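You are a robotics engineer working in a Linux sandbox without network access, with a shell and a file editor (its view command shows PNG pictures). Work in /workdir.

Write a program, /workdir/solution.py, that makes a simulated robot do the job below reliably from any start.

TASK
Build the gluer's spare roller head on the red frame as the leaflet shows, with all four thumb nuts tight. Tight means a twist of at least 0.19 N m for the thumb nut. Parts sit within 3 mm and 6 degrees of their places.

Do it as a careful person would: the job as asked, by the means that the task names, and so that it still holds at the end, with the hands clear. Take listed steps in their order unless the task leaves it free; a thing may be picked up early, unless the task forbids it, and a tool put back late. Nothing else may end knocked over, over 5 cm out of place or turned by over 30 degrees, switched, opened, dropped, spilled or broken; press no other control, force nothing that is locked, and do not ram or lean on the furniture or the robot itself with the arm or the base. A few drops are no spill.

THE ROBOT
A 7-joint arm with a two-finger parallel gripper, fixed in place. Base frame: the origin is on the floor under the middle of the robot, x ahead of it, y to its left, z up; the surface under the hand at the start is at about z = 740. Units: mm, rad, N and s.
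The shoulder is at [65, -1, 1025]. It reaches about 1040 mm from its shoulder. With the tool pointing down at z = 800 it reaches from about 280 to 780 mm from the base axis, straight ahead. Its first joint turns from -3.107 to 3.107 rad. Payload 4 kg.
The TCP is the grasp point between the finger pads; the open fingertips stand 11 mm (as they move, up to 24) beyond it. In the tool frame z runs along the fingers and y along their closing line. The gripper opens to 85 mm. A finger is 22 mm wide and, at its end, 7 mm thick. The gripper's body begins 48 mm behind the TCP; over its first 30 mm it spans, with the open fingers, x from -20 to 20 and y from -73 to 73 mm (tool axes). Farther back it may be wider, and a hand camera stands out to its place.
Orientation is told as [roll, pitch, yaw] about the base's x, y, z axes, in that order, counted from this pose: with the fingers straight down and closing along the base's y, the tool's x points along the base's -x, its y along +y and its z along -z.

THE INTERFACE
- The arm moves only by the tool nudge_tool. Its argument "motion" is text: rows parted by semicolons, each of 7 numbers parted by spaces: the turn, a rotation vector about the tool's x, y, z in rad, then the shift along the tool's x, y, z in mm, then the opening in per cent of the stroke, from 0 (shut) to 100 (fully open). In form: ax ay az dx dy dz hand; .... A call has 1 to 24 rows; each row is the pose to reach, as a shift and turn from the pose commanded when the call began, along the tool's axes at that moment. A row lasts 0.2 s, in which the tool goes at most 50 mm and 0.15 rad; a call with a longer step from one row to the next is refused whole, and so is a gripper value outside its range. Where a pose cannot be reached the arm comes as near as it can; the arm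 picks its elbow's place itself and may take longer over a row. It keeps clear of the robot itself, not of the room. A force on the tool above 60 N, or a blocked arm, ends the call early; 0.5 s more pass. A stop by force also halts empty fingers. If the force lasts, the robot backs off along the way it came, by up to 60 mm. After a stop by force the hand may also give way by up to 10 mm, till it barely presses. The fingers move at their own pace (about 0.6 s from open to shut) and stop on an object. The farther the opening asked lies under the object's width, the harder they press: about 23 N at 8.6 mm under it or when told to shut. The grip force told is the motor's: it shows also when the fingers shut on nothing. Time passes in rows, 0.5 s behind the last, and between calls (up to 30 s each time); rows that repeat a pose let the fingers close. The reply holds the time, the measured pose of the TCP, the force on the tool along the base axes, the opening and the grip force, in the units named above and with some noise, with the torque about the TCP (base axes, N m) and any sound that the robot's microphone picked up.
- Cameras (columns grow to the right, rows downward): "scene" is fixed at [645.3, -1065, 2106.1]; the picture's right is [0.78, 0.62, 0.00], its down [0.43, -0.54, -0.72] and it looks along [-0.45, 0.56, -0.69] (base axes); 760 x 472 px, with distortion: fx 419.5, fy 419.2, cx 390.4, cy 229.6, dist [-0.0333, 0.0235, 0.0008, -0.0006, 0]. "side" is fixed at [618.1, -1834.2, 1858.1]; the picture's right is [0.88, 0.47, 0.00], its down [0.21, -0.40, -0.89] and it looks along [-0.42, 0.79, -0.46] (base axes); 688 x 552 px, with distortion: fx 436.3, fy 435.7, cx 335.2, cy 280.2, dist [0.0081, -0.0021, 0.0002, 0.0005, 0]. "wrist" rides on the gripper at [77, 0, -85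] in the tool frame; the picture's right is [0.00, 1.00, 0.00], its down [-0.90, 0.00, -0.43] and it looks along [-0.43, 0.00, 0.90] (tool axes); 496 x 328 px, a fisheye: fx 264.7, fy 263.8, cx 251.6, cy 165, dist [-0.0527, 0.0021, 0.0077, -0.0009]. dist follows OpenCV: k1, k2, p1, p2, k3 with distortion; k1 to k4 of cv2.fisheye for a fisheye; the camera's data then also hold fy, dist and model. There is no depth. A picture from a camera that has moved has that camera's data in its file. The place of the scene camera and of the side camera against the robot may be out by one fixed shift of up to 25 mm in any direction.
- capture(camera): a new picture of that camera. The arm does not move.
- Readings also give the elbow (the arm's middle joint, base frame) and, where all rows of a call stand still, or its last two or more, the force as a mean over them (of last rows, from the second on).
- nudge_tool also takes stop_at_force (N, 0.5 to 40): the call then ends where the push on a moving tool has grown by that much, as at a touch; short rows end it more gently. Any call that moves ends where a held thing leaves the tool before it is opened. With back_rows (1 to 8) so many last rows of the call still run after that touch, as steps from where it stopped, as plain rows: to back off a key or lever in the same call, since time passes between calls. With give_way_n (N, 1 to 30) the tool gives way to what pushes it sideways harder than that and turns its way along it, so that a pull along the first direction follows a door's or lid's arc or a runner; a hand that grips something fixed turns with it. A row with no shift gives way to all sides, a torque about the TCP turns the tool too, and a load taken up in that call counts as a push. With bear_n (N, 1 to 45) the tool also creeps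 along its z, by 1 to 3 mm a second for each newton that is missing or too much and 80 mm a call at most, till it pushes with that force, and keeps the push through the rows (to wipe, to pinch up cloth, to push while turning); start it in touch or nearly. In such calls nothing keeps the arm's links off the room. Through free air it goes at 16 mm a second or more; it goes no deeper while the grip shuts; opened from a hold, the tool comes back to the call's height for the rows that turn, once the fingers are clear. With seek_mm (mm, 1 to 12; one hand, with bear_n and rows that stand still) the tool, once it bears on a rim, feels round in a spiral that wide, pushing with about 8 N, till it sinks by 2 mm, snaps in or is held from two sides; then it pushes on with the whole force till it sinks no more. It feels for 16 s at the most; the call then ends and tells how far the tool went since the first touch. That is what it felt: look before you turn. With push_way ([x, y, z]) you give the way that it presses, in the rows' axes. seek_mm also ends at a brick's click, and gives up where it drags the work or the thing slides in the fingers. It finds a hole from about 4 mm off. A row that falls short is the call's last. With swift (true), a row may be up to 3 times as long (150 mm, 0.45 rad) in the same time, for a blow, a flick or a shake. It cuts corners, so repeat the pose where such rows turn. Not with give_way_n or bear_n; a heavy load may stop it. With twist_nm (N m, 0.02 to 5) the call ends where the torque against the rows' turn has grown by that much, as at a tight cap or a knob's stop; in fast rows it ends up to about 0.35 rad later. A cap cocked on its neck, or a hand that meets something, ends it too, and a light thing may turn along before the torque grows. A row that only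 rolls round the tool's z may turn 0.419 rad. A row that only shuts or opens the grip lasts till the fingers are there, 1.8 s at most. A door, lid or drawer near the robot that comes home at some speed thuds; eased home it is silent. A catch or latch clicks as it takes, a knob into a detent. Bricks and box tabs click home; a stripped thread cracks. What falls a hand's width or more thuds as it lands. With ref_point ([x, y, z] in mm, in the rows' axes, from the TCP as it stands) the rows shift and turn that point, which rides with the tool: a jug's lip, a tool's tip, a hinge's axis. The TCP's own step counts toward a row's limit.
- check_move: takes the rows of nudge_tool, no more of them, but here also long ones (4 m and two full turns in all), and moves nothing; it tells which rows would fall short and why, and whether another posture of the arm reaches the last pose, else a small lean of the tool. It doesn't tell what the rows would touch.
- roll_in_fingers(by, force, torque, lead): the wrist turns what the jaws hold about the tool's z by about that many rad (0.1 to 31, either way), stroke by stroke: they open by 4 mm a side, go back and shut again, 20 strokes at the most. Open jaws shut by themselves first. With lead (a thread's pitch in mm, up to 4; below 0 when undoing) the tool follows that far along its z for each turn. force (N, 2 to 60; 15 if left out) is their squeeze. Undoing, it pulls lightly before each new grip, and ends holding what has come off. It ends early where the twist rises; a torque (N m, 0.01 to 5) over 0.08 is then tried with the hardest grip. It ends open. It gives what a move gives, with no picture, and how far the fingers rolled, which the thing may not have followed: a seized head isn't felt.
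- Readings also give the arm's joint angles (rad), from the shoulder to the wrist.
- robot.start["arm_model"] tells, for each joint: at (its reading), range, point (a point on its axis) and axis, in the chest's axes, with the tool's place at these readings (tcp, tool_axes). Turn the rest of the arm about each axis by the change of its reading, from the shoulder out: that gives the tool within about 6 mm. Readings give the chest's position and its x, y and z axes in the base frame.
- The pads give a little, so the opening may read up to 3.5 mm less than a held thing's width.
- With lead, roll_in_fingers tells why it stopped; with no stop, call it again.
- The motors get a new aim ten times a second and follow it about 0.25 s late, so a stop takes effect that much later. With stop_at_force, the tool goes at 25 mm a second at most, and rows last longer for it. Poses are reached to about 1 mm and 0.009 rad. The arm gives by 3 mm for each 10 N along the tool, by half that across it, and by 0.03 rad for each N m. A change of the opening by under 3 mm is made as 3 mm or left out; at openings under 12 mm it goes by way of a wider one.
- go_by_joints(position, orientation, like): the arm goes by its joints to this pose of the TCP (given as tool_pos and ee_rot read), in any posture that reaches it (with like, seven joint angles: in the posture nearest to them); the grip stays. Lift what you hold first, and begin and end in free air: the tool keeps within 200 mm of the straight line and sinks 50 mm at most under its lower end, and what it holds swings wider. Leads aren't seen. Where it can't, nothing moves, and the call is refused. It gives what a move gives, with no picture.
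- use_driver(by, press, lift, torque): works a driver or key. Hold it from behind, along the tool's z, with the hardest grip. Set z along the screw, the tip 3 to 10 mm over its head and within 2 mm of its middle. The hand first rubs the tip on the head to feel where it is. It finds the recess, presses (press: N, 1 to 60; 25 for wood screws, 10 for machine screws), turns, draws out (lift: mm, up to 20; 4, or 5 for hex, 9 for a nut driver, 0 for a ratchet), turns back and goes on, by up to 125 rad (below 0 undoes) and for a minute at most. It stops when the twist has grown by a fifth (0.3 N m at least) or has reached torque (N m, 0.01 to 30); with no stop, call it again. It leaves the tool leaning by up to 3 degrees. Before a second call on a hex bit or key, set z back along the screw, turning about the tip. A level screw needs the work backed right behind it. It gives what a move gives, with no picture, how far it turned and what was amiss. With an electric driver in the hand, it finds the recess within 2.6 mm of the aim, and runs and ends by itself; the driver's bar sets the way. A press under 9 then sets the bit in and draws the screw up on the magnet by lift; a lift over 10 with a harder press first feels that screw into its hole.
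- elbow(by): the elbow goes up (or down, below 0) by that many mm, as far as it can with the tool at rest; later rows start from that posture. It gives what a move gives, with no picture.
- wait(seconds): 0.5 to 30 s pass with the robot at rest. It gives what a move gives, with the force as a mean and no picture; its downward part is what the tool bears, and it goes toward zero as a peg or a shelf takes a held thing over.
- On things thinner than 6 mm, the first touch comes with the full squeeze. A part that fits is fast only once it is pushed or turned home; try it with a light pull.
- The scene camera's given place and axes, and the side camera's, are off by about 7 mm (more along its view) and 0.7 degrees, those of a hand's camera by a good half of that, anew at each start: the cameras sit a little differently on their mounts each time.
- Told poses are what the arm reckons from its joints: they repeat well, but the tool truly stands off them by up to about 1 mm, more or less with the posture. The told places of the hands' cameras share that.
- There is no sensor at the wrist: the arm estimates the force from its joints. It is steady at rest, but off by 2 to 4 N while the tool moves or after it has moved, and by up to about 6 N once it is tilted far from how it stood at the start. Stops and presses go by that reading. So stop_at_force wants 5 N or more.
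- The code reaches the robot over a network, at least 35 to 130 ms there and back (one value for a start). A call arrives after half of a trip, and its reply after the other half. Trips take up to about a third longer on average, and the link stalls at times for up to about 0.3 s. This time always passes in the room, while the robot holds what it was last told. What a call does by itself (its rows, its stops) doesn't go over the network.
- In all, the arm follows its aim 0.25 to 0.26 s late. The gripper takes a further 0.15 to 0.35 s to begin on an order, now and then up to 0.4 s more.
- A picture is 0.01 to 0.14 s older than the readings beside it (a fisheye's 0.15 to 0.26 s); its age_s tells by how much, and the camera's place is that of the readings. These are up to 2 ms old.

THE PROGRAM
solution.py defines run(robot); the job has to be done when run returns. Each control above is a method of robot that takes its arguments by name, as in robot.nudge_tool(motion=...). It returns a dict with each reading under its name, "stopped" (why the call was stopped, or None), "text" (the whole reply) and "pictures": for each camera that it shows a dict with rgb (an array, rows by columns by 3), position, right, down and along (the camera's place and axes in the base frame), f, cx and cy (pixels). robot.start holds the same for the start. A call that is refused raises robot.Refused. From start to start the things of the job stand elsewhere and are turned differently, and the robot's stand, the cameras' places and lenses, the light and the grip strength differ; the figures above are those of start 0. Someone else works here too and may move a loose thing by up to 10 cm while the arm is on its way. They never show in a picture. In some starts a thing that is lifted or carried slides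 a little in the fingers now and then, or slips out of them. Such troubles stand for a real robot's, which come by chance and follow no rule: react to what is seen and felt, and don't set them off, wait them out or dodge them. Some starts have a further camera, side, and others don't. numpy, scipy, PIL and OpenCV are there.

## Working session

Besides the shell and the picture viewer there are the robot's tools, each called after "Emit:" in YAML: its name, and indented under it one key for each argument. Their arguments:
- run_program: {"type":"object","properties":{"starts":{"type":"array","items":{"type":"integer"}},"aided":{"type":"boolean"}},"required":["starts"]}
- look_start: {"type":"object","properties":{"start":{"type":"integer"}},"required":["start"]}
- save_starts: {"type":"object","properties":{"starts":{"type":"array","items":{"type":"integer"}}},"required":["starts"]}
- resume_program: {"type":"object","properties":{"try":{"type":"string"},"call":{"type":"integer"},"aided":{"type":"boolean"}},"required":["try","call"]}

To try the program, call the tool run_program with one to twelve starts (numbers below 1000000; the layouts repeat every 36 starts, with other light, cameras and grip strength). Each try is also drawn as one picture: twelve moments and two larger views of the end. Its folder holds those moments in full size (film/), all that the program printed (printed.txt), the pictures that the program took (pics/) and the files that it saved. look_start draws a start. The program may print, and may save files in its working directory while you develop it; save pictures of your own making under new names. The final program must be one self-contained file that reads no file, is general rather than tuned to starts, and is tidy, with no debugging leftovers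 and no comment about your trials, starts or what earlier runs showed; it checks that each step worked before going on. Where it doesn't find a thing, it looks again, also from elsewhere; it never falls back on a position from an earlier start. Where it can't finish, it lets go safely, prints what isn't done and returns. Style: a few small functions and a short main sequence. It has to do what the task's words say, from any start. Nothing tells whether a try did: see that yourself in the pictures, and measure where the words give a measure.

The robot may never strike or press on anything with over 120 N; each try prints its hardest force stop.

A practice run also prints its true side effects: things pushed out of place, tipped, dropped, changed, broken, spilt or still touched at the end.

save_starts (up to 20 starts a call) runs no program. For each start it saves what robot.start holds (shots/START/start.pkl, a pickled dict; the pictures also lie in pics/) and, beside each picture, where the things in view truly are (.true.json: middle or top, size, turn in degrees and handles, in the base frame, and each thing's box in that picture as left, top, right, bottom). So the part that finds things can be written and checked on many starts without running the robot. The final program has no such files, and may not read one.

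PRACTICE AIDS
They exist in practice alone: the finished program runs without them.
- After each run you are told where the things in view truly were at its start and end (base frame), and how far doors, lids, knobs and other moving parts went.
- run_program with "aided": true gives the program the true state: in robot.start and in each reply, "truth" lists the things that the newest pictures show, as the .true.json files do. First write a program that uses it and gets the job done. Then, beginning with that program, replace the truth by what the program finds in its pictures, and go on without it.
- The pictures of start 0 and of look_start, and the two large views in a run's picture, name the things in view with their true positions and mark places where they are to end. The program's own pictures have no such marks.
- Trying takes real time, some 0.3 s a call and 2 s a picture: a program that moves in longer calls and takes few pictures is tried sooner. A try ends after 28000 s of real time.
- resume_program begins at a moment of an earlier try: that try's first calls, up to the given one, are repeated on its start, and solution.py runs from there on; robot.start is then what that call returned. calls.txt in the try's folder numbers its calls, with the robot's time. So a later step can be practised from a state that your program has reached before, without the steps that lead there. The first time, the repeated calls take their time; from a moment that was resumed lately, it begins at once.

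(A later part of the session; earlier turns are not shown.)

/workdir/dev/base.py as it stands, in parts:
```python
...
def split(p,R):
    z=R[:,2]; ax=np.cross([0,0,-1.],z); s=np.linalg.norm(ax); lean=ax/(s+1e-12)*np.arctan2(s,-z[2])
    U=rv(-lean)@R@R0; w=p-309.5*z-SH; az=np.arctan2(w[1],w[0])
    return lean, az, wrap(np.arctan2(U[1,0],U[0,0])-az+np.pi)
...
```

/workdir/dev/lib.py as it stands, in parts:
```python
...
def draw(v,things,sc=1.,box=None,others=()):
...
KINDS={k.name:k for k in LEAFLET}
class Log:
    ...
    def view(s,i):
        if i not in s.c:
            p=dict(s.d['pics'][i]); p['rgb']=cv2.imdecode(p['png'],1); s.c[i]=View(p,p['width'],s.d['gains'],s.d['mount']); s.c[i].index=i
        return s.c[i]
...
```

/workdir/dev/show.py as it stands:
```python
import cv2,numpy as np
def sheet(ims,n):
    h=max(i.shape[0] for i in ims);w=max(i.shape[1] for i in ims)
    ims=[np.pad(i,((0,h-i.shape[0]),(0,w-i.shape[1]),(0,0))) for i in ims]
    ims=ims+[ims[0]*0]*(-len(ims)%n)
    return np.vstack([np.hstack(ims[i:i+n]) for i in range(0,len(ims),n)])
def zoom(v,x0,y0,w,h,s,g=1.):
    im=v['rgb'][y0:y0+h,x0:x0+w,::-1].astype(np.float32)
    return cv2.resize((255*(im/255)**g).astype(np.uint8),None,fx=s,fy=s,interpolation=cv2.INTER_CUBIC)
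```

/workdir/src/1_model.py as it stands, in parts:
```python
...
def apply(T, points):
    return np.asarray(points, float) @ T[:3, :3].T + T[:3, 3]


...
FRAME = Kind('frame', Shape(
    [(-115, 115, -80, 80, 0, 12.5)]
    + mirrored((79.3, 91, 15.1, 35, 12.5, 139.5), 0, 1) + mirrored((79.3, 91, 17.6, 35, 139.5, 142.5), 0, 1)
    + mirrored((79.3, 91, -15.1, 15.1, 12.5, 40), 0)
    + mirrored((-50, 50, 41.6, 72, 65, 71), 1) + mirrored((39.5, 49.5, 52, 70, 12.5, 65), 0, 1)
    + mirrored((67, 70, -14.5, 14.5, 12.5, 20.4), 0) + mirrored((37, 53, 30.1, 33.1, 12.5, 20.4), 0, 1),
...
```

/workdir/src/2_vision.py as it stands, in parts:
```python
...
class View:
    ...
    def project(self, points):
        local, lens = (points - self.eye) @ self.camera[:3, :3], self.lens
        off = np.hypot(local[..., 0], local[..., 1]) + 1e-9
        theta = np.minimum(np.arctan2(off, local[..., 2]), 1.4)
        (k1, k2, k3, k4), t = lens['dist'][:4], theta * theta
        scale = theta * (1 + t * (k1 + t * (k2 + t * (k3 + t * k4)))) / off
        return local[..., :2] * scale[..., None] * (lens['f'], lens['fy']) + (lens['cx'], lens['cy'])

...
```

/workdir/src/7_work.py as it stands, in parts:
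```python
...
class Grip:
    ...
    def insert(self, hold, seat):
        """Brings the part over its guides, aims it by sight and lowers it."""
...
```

```bash
cd /workdir && grep -h -A0 "travel" runs/019_*/log.txt | cut -c1-330 | head -20
```

```text
p18 travel tool_pos: [141.6, 686.1, 866.0] / wrist_force: [-0.6, -0.3, 0.5] / ft_torque: [-0.05, 0.1, 0.04] / gripper_width: 0.0 / gripper_force: 25.2 / heard: thud / stopped in row 5: the held thing left the tool; the commanded pose is now the measured one
--
p99 travel tool_pos: [356.1, 408.0, 914.9] / wrist_force: [1.2, 1.5, 0.1] / ft_torque: [-0.39, 0.15, 0.06] / gripper_width: 0.0 / gripper_force: 24.0 / stopped in row 5: the held thing left the tool; the commanded pose is now the measured one
--
p129 travel tool_pos: [610.9, 152.7, 923.4] / wrist_force: [1.1, 0.4, -1.8] / ft_torque: [-0.12, 0.06, -0.12] / gripper_width: 0.0 / gripper_force: 26.1 / stopped in row 5: the held thing left the tool; the commanded pose is now the measured one
--
p27 travel tool_pos: [574.4, 116.1, 966.8] / wrist_force: [0.2, 0.5, -0.4] / ft_torque: [-0.11, -0.1, -0.12] / gripper_width: 0.0 / gripper_force: 23.2 / heard: thud / stops so far: 1, the hardest at 64 N / stopped in row 7: the held thing left the tool; the commanded pose is now the measured one
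--
p97 travel tool_pos: [332.9, 435.6, 958.6] / wrist_force: [0.2, 2.5, 0.0] / ft_torque: [-0.27, -0.1, -0.13] / gripper_width: 0.0 / gripper_force: 25.3 / heard: thud / stops so far: 1, the hardest at 64 N / stopped in row 10: the held thing left the tool; the commanded pose is now the measured one
--
p124 travel tool_pos: [526.4, 67.2, 954.4] / wrist_force: [0.7, 2.2, -1.5] / ft_torque: [-0.33, 0.06, -0.02] / gripper_width: 0.0 / gripper_force: 24.4 / heard: thud / stops so far: 1, the hardest at 64 N / stopped in row 7: the held thing left the tool; the commanded pose is now the measured one
--
p137 travel tool_pos: [329.5, 461.7, 953.4] / wrist_force: [-0.9, 2.4, -0.5] / ft_torque: [-0.34, -0.27, -0.05] / gripper_width: 0.0 / gripper_force: 24.2 / heard: thud / stops so far: 1, the hardest at 64 N / stopped in row 11: the held thing left the tool; the commanded pose is now the measured one
--
p99 travel tool_pos: [526.0, 333.1, 953.3] / wrist_force: [0.3, 1.8, 0.4] / ft_torque: [0.07, 0.04, 0.23] / gripper_width: 0.0 / gripper_force: 22.0 / stopped in row 6: the held thing left the tool; the commanded pose is now the measured one
```

```bash
cd /workdir && f() { awk -v a=$2 -v b=$3 '{n=substr($1,2)+0} n>=a && n<=b' runs/019_start$1/log.txt | grep -v "again" | cut -c1-150; }; echo ---1; f 1 73 76; f 1 110 113; echo ---8; f 8 136 145; echo ---12; f 12 38 41; f 12 55 64;  f 12 85 114; echo ---14; f 14 75 102
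```

```text
---1
p75 == short bearing block [358. 408. 760.] tilt 0 merit 0.65 t 800.2
p75 plan w21 o35 lean0 c0.0 > w21 o29 lean0 c0.5 at [444. 253. 780.] tip [0. 0. 9.] True
p75 grip 0.7 20.7 31.7
p76 hand [-0.5 -0.3 -0.1  0.7  2.1  0.8] e0.50
p76 frame [-0.9 -0.7 -0.4  0.  -0.1 -0.1] e0.55 l2842
p76 TROUBLE the short bearing block has shifted too far in the fingers
p112 == short bearing block [610. 152. 760.] tilt 0 merit 0.67 t 1348.4
p112 plan w21 o35 lean0 c0.0 > w21 o29 lean0 c0.5 at [557. 382. 780.] tip [0. 0. 9.] True
p112 grip 0.67 20.7 32.0
p113 hand [-1.  -0.2  0.1  0.5  1.   0.6] e0.55
p113 frame [ 0.7 -0.4 -0.2 -0.2 -0.   0.2] e0.59 l2929
p113 TROUBLE the short bearing block has shifted too far in the fingers
---8
p136 check shift 2.8 tilt 1.3 [-0.5  0.1  2.7] e0.72 l387
p139 == thumb nut [455. 270. 900.] tilt 1 merit 0.70 t 1904.6
p139 plan w24 o38 lean1 c0.0 > w24 o32 lean0 c0.7 at [455. 269. 897.] tip [0. 0. 5.] True
p139 grip 0.55 24.9 36.8
p139 TROUBLE the thumb nut is not in the fingers
p145 == thumb nut [455. 270. 900.] tilt 2 merit 0.68 t 1970.5
p145 plan w24 o38 lean2 c0.0 > w24 o32 lean0 c0.7 at [455. 269. 897.] tip [0. 0. 5.] True
p145 grip 0.38 24.3 36.6
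p145 TROUBLE the thumb nut is not in the fingers
---12
p40 == short bearing block [647. 188. 760.] tilt 0 merit 0.72 t 418.9
p40 plan w21 o35 lean0 c0.0 > w21 o29 lean0 c0.5 at [480. 298. 780.] tip [0. 0. 9.] True
p40 grip 0.65 20.7 20.8
p41 hand [-1.2  0.3 -0.4 -0.3  0.9 -0.4] e0.54
p41 frame [ 0.3  0.5 -1.   0.1 -0.  -0.1] e0.62 l2804
p41 TROUBLE the short bearing block has shifted too far in the fingers
p55 check shift 1.6 tilt 0.0 [ 0.5  0.  -1.6] e0.49 l1339
p58 == stripper comb [826. 369. 754.] tilt 15 merit 0.67 t 651.9
p58 plan w4 o74 lean40 c5.0 > w4 o18 lean50 c1.3 at [106. 674. 740.] tip [-5. 23. 13.] False
p58 grip 0.22 0.0 11.0
p58 TROUBLE the fingers got no grip on the stripper comb
p64 == stripper comb [826. 386. 754.] tilt 13 merit 0.69 t 713.6
p64 plan w4 o18 lean51 c3.0 > w4 o18 lean50 c1.3 at [106. 674. 740.] tip [31. 23. 13.] False
p64 grip 2.17 6.8 20.9
p64 TROUBLE the fingers got no grip on the stripper comb
p88 == stripper comb [895. 369. 748.] tilt 1 merit 0.76 t 957.2
p88 plan w4 o18 lean36 c2.3 > w4 o18 lean30 c0.7 at [112. 677. 740.] tip [32. 23. 13.] False
p88 grip 1.25 6.1 20.5
p89 hand [ 1.   0.2  0.3 -0.2 -0.2 -0.3] e0.72
p92 == stripper comb [112. 678. 748.] tilt 0 merit 0.76 t 1021.1
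p92 plan w4 o18 lean0 c0.1 > w4 o12 lean0 c0.1 at [493. 397. 811.] tip [ 0. 23.  5.] True
p92 grip 0.87 4.1 17.9
p93 hand [ 1.3  0.2  0.2 -0.3 -1.   0.1] e0.69
p93 frame [-0.2  0.1 -0.3  0.   0.1 -0.1] e0.62 l1995
p94 hand [-0.   0.1  0.1  0.   0.1 -0.2] e0.65
p94 frame [ 0.4 -0.7 -0.  -0.1 -0.1  0.2] e0.60 l2131
p94 lowered 0.67 13.4
p96 check shift 0.9 tilt 1.3 [ 0.2  0.9 -0.2] e0.70 l2696
p99 == feed plate [427. 701. 762.] tilt 15 merit 0.67 t 1115.2
p99 plan w50 o64 lean15 c0.1 > w50 o64 lean30 c0.7 at [112. 677. 740.] tip [50.  0.  8.] False
p99 grip 0.91 43.9 21.2
p99 TROUBLE the fingers got no grip on the feed plate
p105 == feed plate [427. 701. 762.] tilt 15 merit 0.67 t 1167.9
p105 plan w50 o64 lean15 c0.5 > w50 o64 lean30 c0.7 at [112. 677. 740.] tip [44.  0.  8.] False
p105 grip 0.13 43.9 20.8
p105 TROUBLE the fingers got no grip on the feed plate
p111 == feed plate [427. 701. 762.] tilt 15 merit 0.68 t 1218.3
p111 plan w4 o18 lean42 c0.8 > w4 o18 lean40 c0.9 at [112. 677. 740.] tip [53.  1. 11.] False
p111 grip 0.12 4.1 17.9
p111 TROUBLE the feed plate is not in the fingers
---14
p75 == short bearing block [558.  47. 760.] tilt 1 merit 0.73 t 842.2
p75 plan w21 o35 lean1 c0.0 > w21 o29 lean0 c0.5 at [524. 332. 780.] tip [0. 0. 9.] True
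p75 grip 0.6 21.2 29.9
p76 hand [ 0.  -0.1  0.  -0.3  0.9  0.7] e0.61
p76 frame [-0.7  1.6 -1.1  0.4  0.1  0.2] e0.64 l2984
p77 hand [ 0.  -0.  -0.   0.2 -0.   0.1] e0.62
p77 frame [ 0.2  0.   0.2  0.1 -0.   0.1] e0.63 l3218
p77 lowered 99.13 106.5
p78 hand [ 0.1  0.  -0.1  0.2  0.3 -0.1] e0.61
p78 frame [-0.4  0.1 -0.8  0.2  0.2 -0.1] e0.64 l3229
p78 TROUBLE the short bearing block has shifted too far in the fingers
p81 == short bearing block [559.  48. 760.] tilt 0 merit 0.71 t 937.4
p81 plan w21 o35 lean0 c0.0 > w21 o29 lean1 c0.5 at [522. 333. 778.] tip [0. 0. 9.] True
p81 grip 0.53 21.2 29.8
p82 hand [ 0.2 -0.1  0.1 -0.7  0.6  0.8] e0.65
p82 frame [-0.3  0.  -0.1 -0.1  0.  -0.1] e0.62 l3015
p83 hand [-0.1  0.1  0.1  0.1 -0.  -0.1] e0.63
p83 frame [-0.1  0.2  0.2  0.1  0.   0. ] e0.63 l3201
p83 lowered 99.26 106.5
p84 hand [ 0.   0.  -0.   0.5  0.  -0.2] e0.64
p84 frame [-0.1  0.  -0.1  0.1  0.  -0.1] e0.63 l3210
p84 lowered 100.06 106.5
p85 hand [ 0.1  0.1 -0.1 -0.1  0.2 -0.3] e0.64
p85 frame [ 0.1 -0.1  0.1 -0.1  0.   0.1] e0.64 l3222
p85 lowered 99.85 106.5
p85 seek [ 1.61 -1.88 16.58] 
p85 TROUBLE the short bearing block does not go into its place
p88 == short bearing block [558.  47. 760.] tilt 1 merit 0.71 t 1067.5
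p88 plan w21 o35 lean1 c0.0 > w21 o29 lean1 c0.5 at [522. 333. 778.] tip [0. 0. 9.] True
p88 grip 0.77 21.2 29.6
p89 hand [ 1.3  0.  -0.  -0.1  1.5 -0.1] e0.64
p89 frame [ 0.3 -0.2  0.  -0.1 -0.1 -0. ] e0.65 l3002
p90 hand [ 0.   0.  -0.1  0.  -0.3 -0. ] e0.65
p90 frame [-0.4  0.4 -0.3  0.1  0.  -0. ] e0.64 l3231
p90 lowered 100.9 106.5
p90 seek [ 2.35 -2.   26.34] 
p91 hand [ 0.1 -0.1 -0.1  0.5  0.   0.4] e0.64
p91 frame [-0.1  0.3 -0.1  0.   0.   0.1] e0.64 l3245
p91 lowered 99.92 106.5
p91 seek [ 1.8  -0.97 15.95] 
p92 hand [ 0.   0.  -0.  -0.2 -0.  -0. ] e0.62
p92 frame [-0.2  0.2 -0.   0.   0.  -0. ] e0.63 l3247
p92 lowered 100.74 106.5
p92 TROUBLE the short bearing block does not go into its place
p95 == short bearing block [557.  46. 761.] tilt 0 merit 0.74 t 1199.0
p95 plan w21 o35 lean0 c0.0 > w21 o29 lean1 c0.5 at [521. 333. 777.] tip [0. 0. 9.] True
p95 grip 0.46 21.2 29.9
p96 hand [ 0.3  0.   0.3 -0.2  0.4 -0. ] e0.66
p96 frame [ 0.1 -0.3 -0.4 -0.  -0.  -0. ] e0.61 l3015
p97 hand [-0.1  0.1  0.1  0.1 -0.1 -0.1] e0.67
p97 frame [-0.   0.   0.3  0.   0.   0. ] e0.63 l3214
p97 lowered 99.65 106.5
p97 seek [ 1.69 -1.04 15.78] 
p98 hand [-0.1  0.   0.1  0.  -0.   0. ] e0.67
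p98 frame [-0.1  0.1  0.6 -0.1 -0.   0. ] e0.64 l3222
p98 lowered 99.68 106.5
p98 seek [ 2.04 -1.09 16.1 ] 
p99 hand [-0.  -0.1  0.1  0.2  0.   0.4] e0.66
p99 frame [ 0.3  0.2 -0.5  0.   0.   0. ] e0.63 l3227
p99 lowered 99.87 106.5
p99 seek [ 2.23 -2.22 30.41] 
p99 travel tool_pos: [526.0, 333.1, 953.3] / wrist_force: [0.3, 1.8, 0.4] / ft_torque: [0.07, 0.04, 0.23] / gripper_width: 0.0 / gripper_force: 22.0 /
p99 TROUBLE the arm did not get where it should
p102 == short bearing block [532. 326. 928.] tilt 178 merit 0.16 t 1321.0
p102 TROUBLE the short bearing block is not where it was
p102 end 224 MB 196 cpu
```

```bash
cd /workdir && cat runs/019_start11/log.txt | grep -v "again\|travel\| frame " | cut -c1-175 | awk '{n=substr($1,2)+0} n>=21 && n<=45 || n>=137' 
```

```text
p21 hand [ 0.9  0.2 -0.8  0.4  1.3 -0.1] e0.71
p22 hand [ 0.1 -0.1 -0.3 -0.1  0.1  0. ] e0.74
p22 lowered 5.13 5.9
p24 check shift 2.3 tilt 3.5 [1.1 1.7 1.1] e0.57 l2701
p27 == short bearing block [575. 116. 760.] tilt 0 merit 0.71 t 243.2
p27 plan w21 o35 lean0 c0.3 > w21 o29 lean0 c0.5 at [560. 258. 784.] tip [ 0.  0. 12.] True
p27 grip 0.78 21.2 31.0
p27 TROUBLE the arm did not get where it should
p33 == short bearing block [573. 117. 760.] tilt 1 merit 0.75 t 307.4
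p33 plan w21 o35 lean1 c0.3 > w21 o29 lean0 c0.5 at [560. 258. 784.] tip [ 0.  0. 12.] True
p33 grip 0.85 20.8 30.7
p34 hand [ 0.5  0.2  0.1 -0.2  1.3  0.1] e0.59
p35 hand [-0.2  0.   0.1 -0.1 -0.4  0.1] e0.59
p35 lowered 0.9 106.5
p37 check shift 1.2 tilt 1.1 [-0.6 -1.1  0.2] e0.48 l713
p40 == short bearing block [398. 445. 760.] tilt 0 merit 0.72 t 403.4
p40 plan w21 o35 lean0 c0.3 > w21 o29 lean0 c0.5 at [462. 395. 779.] tip [0. 0. 9.] True
p40 grip 0.7 20.8 30.7
p41 hand [0.7 0.2 0.2 0.3 1.4 0.1] e0.52
p42 hand [ 0.1  0.  -0.   0.   0.4 -0. ] e0.54
p42 lowered 0.82 106.5
p44 check shift 1.1 tilt 0.7 [-0.5 -1.  -0. ] e0.57 l706
p137 == bridge bar [109. 484. 763.] tilt 1 merit 0.77 t 1579.8
p137 plan w18 o32 lean1 c0.0 > w18 o26 lean0 c0.0 at [462. 395. 882.] tip [0. 0. 4.] True
p137 grip 1.07 17.9 31.0
p137 TROUBLE the arm did not get where it should
p143 == bridge bar [298. 473. 754.] tilt 2 merit 0.82 t 1643.0
p143 plan w18 o32 lean2 c0.0 > w18 o26 lean0 c0.0 at [462. 395. 882.] tip [0. 0. 4.] True
p143 grip 0.64 17.9 30.8
p144 hand [ 0.8  0.2  0.3 -0.6 -0.8  0.3] e0.67 SLID [-0.1  0.2  1.6 -0.5 -1.8  0.3] e0.72
p145 hand [-0.   0.   0.  -0.4 -0.  -0. ] e0.72
p145 lowered -0.24 27.5
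p147 check shift 0.7 tilt 3.6 [-0.7  0.  -0.1] e0.60 l767
p150 == thumb nut [668.  15. 756.] tilt 0 merit 0.81 t 1724.4
p150 plan w24 o38 lean0 c0.0 > w24 o32 lean0 c0.7 at [581. 269. 898.] tip [0. 0. 5.] True
p150 grip 0.46 24.4 30.7
p151 hand [ 0.7  0.1 -0.2  0.  -1.4 -0. ] e0.59
p152 hand [ 0.2  0.1 -0.2  0.4  0.5  0. ] e0.62
p152 lowered 1.94 11.0
p152 roll : 15.882 / strokes: 6 7.77 -2.94
p152 roll : 15.708 / strokes: 6 5.37 -2.92
p152 roll : 6.126 / strokes: 5 / stopped: the twist at the wrist rose to the torque asked for 4.87 -0.16
p154 check shift 1.8 tilt 0.6 [-0.5  0.6  1.6] e0.68 l369
p157 == thumb nut [246. 383. 756.] tilt 1 merit 0.77 t 1983.7
p157 plan w24 o38 lean1 c0.0 > w24 o32 lean0 c0.7 at [538. 239. 896.] tip [0. 0. 5.] True
p157 grip 0.6 23.1 30.8
p158 hand [ 1.3  0.3  0.1  0.9  0.7 -0. ] e0.72
p159 hand [-0.   0.   0.   0.4  0.1 -0. ] e0.66
p159 lowered 8.98 11.0
p159 roll : 15.882 / strokes: 6 10.17 -3.07
p159 roll : 15.708 / strokes: 6 8.27 -3.05
p159 roll : 6.51 / strokes: 5 / stopped: the twist at the wrist rose to the torque asked for 8.17 -0.53
p161 check shift 0.3 tilt 1.7 [-0.1  0.1  0.2] e0.62 l369
p164 == thumb nut [192. 511. 757.] tilt 1 merit 0.73 t 2250.7
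p164 plan w24 o38 lean1 c0.0 > w24 o32 lean0 c0.7 at [484. 409. 899.] tip [0. 0. 5.] True
p164 grip 0.46 24.8 31.0
p165 hand [-0.1  0.2 -0.1  0.3 -0.8  0. ] e0.70
p166 hand [ 0.   0.   0.  -0.2 -0.  -0. ] e0.60
p166 lowered 0.58 11.0
p166 roll : 15.708 / strokes: 6 10.37 -2.8
p166 roll : 15.708 / strokes: 6 7.27 -2.8
p166 roll : 6.51 / strokes: 5 / stopped: the twist at the wrist rose to the torque asked for 6.27 -0.59
p168 check shift 0.4 tilt 2.1 [-0.3 -0.3 -0.2] e0.67 l365
p171 == thumb nut [640. -96. 751.] tilt 49 merit 0.75 t 2515.5
p171 plan w24 o38 lean49 c1.0 > w24 o32 lean0 c0.7 at [442. 380. 899.] tip [0. 0. 8.] True
p171 grip 0.35 24.8 30.6
p172 hand [-0.2  0.2 -0.  -0.1 -0.8 -0. ] e0.65
p173 hand [ 0.1  0.  -0.1 -0.  -0.  -0. ] e0.62
p173 lowered -0.01 11.0
p173 roll : 16.057 / strokes: 6 9.87 -3.06
p173 roll : 12.566 / strokes: 5 9.07 -3.06
p173 roll : 9.652 / strokes: 6 / stopped: the twist at the wrist rose to the torque asked for 7.47 -0.81
p175 check shift 0.6 tilt 2.6 [-0.3 -0.5 -0. ] e0.74 l364
p175 end 283 MB 236 cpu
```

```bash
cd /workdir && cat > dev/stat.py <<'EOF'
import sys,glob,re,numpy as np,collections
H=collections.defaultdict(list); LW=collections.defaultdict(list); C=collections.defaultdict(list); SK=collections.defaultdict(list)
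def nums(s): return [float(x) for x in re.findall(r'-?\d+\.?\d*',s)]
for f in sorted(sum((glob.glob(f'/workdir/runs/{a}_*/log.txt') for a in sys.argv[1:]),[])):
    st=f.split('start')[1].split('/')[0]
    for l in open(f):
        w=l.split()
        if w[1]=='==': kind=l.split('== ')[1].split(' [')[0]
        if w[1]=='plan': pin=w[2]; first=True; firstlow=True
        if w[1]=='hand' and first: first=False; H[kind,pin].append(nums(l.split('[')[1].split(']')[0])+[float(l.split(' e')[1].split()[0]),'SLID' in l])
        if w[1]=='lowered' and firstlow: firstlow=False; LW[kind].append(f'{float(w[3])-float(w[2]):.0f}' if float(w[2])>2.5 else '.')
        if w[1]=='seek': SK[kind].append(st+':'+','.join('%.1f'%x for x in nums(l.split('[')[1].split(']')[0])))
        if w[1]=='check': C[kind].append(nums(l.split('[')[1].split(']')[0])+[float(w[5]),float(l.split(' e')[1].split()[0])])
np.set_printoptions(precision=1,suppress=True,linewidth=200,floatmode='fixed')
for k,v in H.items(): v=np.array(v); print(f'{k[0][:12]:12} {k[1]:4} n{len(v):2}',np.median(v[:,:6],0),'sd',v[:,:6].std(0),f'e{v[:,6].mean():.2f} min{v[:,6].min():.2f} slid{v[:,7].sum():.0f}')
for k,v in LW.items(): print(f'{k[:12]:12}',' '.join(v),'|',' '.join(SK[k][:8]))
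for k,v in C.items(): v=np.array(v); print(f'{k[:12]:12} n{len(v):2}',np.median(v[:,:4],0),'max',abs(v[:,:4]).max(0),f'emin{v[:,4].min():.2f}')
EOF
python dev/stat.py 019; grep -h "roll\|seek" runs/019_start8/log.txt | tail -4 | cut -c1-150;  awk '{n=substr($1,2)+0} n>=234 && n<=237' runs/019_start12/log.txt | cut -c1-150; awk '{n=substr($1,2)+0} n>=22 && n<=24' runs/019_start11/log.txt | cut -c1-200
```

```text
glue trough  w58  n 1 [-0.4  0.6  0.0  0.0 -0.7 -0.2] sd [0.0 0.0 0.0 0.0 0.0 0.0] e0.73 min0.73 slid0
glue trough  w24  n37 [ 0.0 -0.1  0.6  0.8 -0.8  0.1] sd [0.4 0.3 0.6 1.2 0.8 0.3] e0.66 min0.42 slid9
short bearin w21  n27 [-0.5  0.0  0.1  0.1  1.2  0.2] sd [0.6 0.2 0.2 0.5 0.6 0.4] e0.57 min0.50 slid0
ribbed glue  w47  n 3 [-0.1  0.2  0.3  0.0 -1.0  0.3] sd [0.4 0.1 0.4 0.0 0.4 0.2] e0.64 min0.61 slid0
stripper com w4   n 5 [ 0.3  0.2  0.3 -0.2 -1.0  0.1] sd [0.7 0.1 0.4 0.6 0.4 0.3] e0.61 min0.35 slid1
feed plate   w4   n 4 [0.4 0.1 0.3 1.1 0.1 0.1] sd [0.4 0.4 0.3 0.6 1.6 1.2] e0.48 min0.28 slid3
tall bearing w21  n 6 [ 0.3  0.2 -0.4  0.1  1.1  0.2] sd [0.5 0.2 0.6 0.5 0.4 0.4] e0.57 min0.45 slid1
chrome rolle w36  n 3 [ 0.0  0.0 -0.1  0.0 -0.8  0.2] sd [0.2 0.2 0.4 0.0 0.7 0.2] e0.49 min0.46 slid0
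keeper block w21  n 6 [-0.1  0.2  0.1  0.0 -0.3  0.2] sd [0.4 0.0 0.1 0.4 1.5 0.2] e0.51 min0.40 slid1
green buffer w20  n 6 [-0.2  0.2  0.1  0.1 -0.8  0.0] sd [0.3 0.0 0.1 0.3 0.4 0.0] e0.77 min0.66 slid0
bridge bar   w18  n11 [-0.3  0.1  0.1  0.3 -0.8  0.3] sd [0.6 0.1 0.2 0.7 0.6 0.2] e0.65 min0.59 slid3
thumb nut    w24  n 6 [-0.2  0.2 -0.1  0.1 -0.8  0.0] sd [0.6 0.1 0.1 0.4 0.9 0.0] e0.63 min0.54 slid0
glue trough  w2   n 7 [-0.5 -0.2  0.4  0.1  0.6 -0.2] sd [0.5 0.4 0.5 0.4 1.2 0.4] e0.69 min0.52 slid2
keeper block w41  n 1 [-1.1  0.1  0.8 -0.8 -1.1  0.2] sd [0.0 0.0 0.0 0.0 0.0 0.0] e0.70 min0.70 slid1
short bearin w41  n 1 [-0.3  0.1 -0.1  0.2 -1.9  0.7] sd [0.0 0.0 0.0 0.0 0.0 0.0] e0.71 min0.71 slid0
glue trough  8 . 8 1 7 9 6 . 8 8 | 0:6.6,1.0,0.9 1:-0.6,-0.2,1.5 11:-2.0,0.5,-4.5 12:-1.9,0.3,1.0 14:-2.4,-1.3,1.8 15:1.0,0.7,2.1 4:0.2,0.7,2.5 8:3.1,-0.9,2.8
short bearin . . . 99 95 7 7 6 7 . . | 12:-1.1,0.4,0.3 12:-0.3,-0.0,0.8 14:2.3,-1.9,35.4 14:2.6,-1.7,37.3 14:2.3,-0.7,47.7 14:1.6,-1.9,16.6 14:2.4,-2.0,26.3 14:1.8,-1.0,15.9
ribbed glue  . . . | 
stripper com . . . | 
feed plate   . . . | 
tall bearing 7 8 . 9 9 . | 11:0.6,1.1,1.2 11:0.8,1.0,1.1 12:-1.6,-1.5,45.0 12:-0.6,-1.3,0.6 8:0.4,-1.4,0.4
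chrome rolle . . . | 
keeper block . . . . . . | 
green buffer . . . . . . | 
bridge bar   . . . . . . . . . . . | 
thumb nut    . 2 . . . . | 11:0.4,0.8,0.8
glue trough  n10 [ 0.2 -0.1  1.9  3.1] max [8.0 1.9 5.0 5.0] emin0.57
short bearin n 7 [-0.1  0.2  0.0  0.8] max [0.6 1.1 0.7 1.2] emin0.48
ribbed glue  n 3 [ 0.4  0.3 -1.0  0.6] max [0.5 0.7 1.6 1.2] emin0.49
stripper com n 3 [-0.5  0.2 -0.2  1.3] max [0.6 0.9 0.4 1.6] emin0.70
feed plate   n 3 [ 0.1 -0.5 -0.4  0.5] max [0.9 0.6 0.8 1.1] emin0.64
tall bearing n 6 [-0.1  0.3 -0.2  0.4] max [0.6 0.5 1.4 0.7] emin0.52
chrome rolle n 3 [ 0.4 -0.1 -0.7  0.3] max [1.1 0.6 1.1 1.2] emin0.42
keeper block n 6 [-0.1  0.1 -0.2  1.4] max [0.8 0.6 1.3 3.5] emin0.53
green buffer n 6 [ 0.3  0.1 -0.6  0.6] max [1.6 0.8 1.4 2.2] emin0.81
bridge bar   n11 [ 0.5 -0.2 -1.4  3.6] max [1.5 1.0 3.2 8.8] emin0.55
thumb nut    n 6 [-0.3  0.1  0.9  1.9] max [0.6 0.6 3.2 2.6] emin0.61
p83 == chrome roller [732. 152. 775.] tilt 3 merit 0.57 t 1050.4
p134 roll : 16.232 / strokes: 6 8.27 -3.06
p134 roll : 15.708 / strokes: 6 5.97 -3.06
p134 roll : 5.847 / strokes: 4 / stopped: the twist at the wrist rose to the torque asked for 5.57 -2.32
p234 hand [-0.2  0.2 -0.  -0.1  0.1  0. ] e0.54
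p234 frame [-1.1  0.3 -0.7  0.2  0.2  0.2] e0.55 l827
p235 hand [-0.  -0.   0.   0.3  0.2 -0. ] e0.54
p235 frame [-0.4  0.5 -1.2  0.1  0.2 -0. ] e0.60 l839
p235 lowered 2.37 11.0
p235 roll : 15.184 / strokes: 6 8.17 -2.64
p235 roll : 15.882 / strokes: 6 6.67 -2.79
p235 roll : 6.51 / strokes: 5 / stopped: the twist at the wrist rose to the torque asked for 6.27 -0.38
p237 check shift 3.3 tilt 2.4 [0.6 0.5 3.2] e0.61 l383
p22 hand [ 0.1 -0.1 -0.3 -0.1  0.1  0. ] e0.74
p22 frame [1.1 0.7 3.8 0.  0.  0.8] e0.20 l2074
p22 lowered 5.13 5.9
p22 seek [-1.97  0.48 -4.47] stopped in row 2: it sank and bears again, or is held from two sides; 
p24 check shift 2.3 tilt 3.5 [1.1 1.7 1.1] e0.57 l2701
```

```bash
cd /workdir && python - <<'EOF'
import sys; sys.path.insert(0,'dev')
from lib import *
def crop(run,i,box,sc,raw=False,name=None):
    L=Log(run); v=L.view(i); th={}
    for n in L.notes:
        if len(n)==5 and i in n[4]: th[n[2]]=((KINDS.get(n[2]) or FRAME).shape,n[3])
    th=list(th.values())
    im=draw(v,th,sc,box,th[:1] if len(th)>1 else ())
    if raw:
        c=v.project(apply(th[0][1],th[0][0].middle)); x0,y0=np.clip(c-box,0,[496-2*box,328-2*box]).astype(int)
        im=cv2.resize(v.lens['rgb'][y0:y0+2*box,x0:x0+2*box,::-1],None,fx=sc,fy=sc,interpolation=cv2.INTER_CUBIC)
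    return im
S=[crop('019_start16',23,130,2.4),crop('019_start16',23,130,2.4,1),crop('019_start12',97,78,4),crop('019_start12',97,78,4,1)]
cv2.imwrite('pics/a.png',sheet(S,2))
EOF
```

```text
(no output)
```

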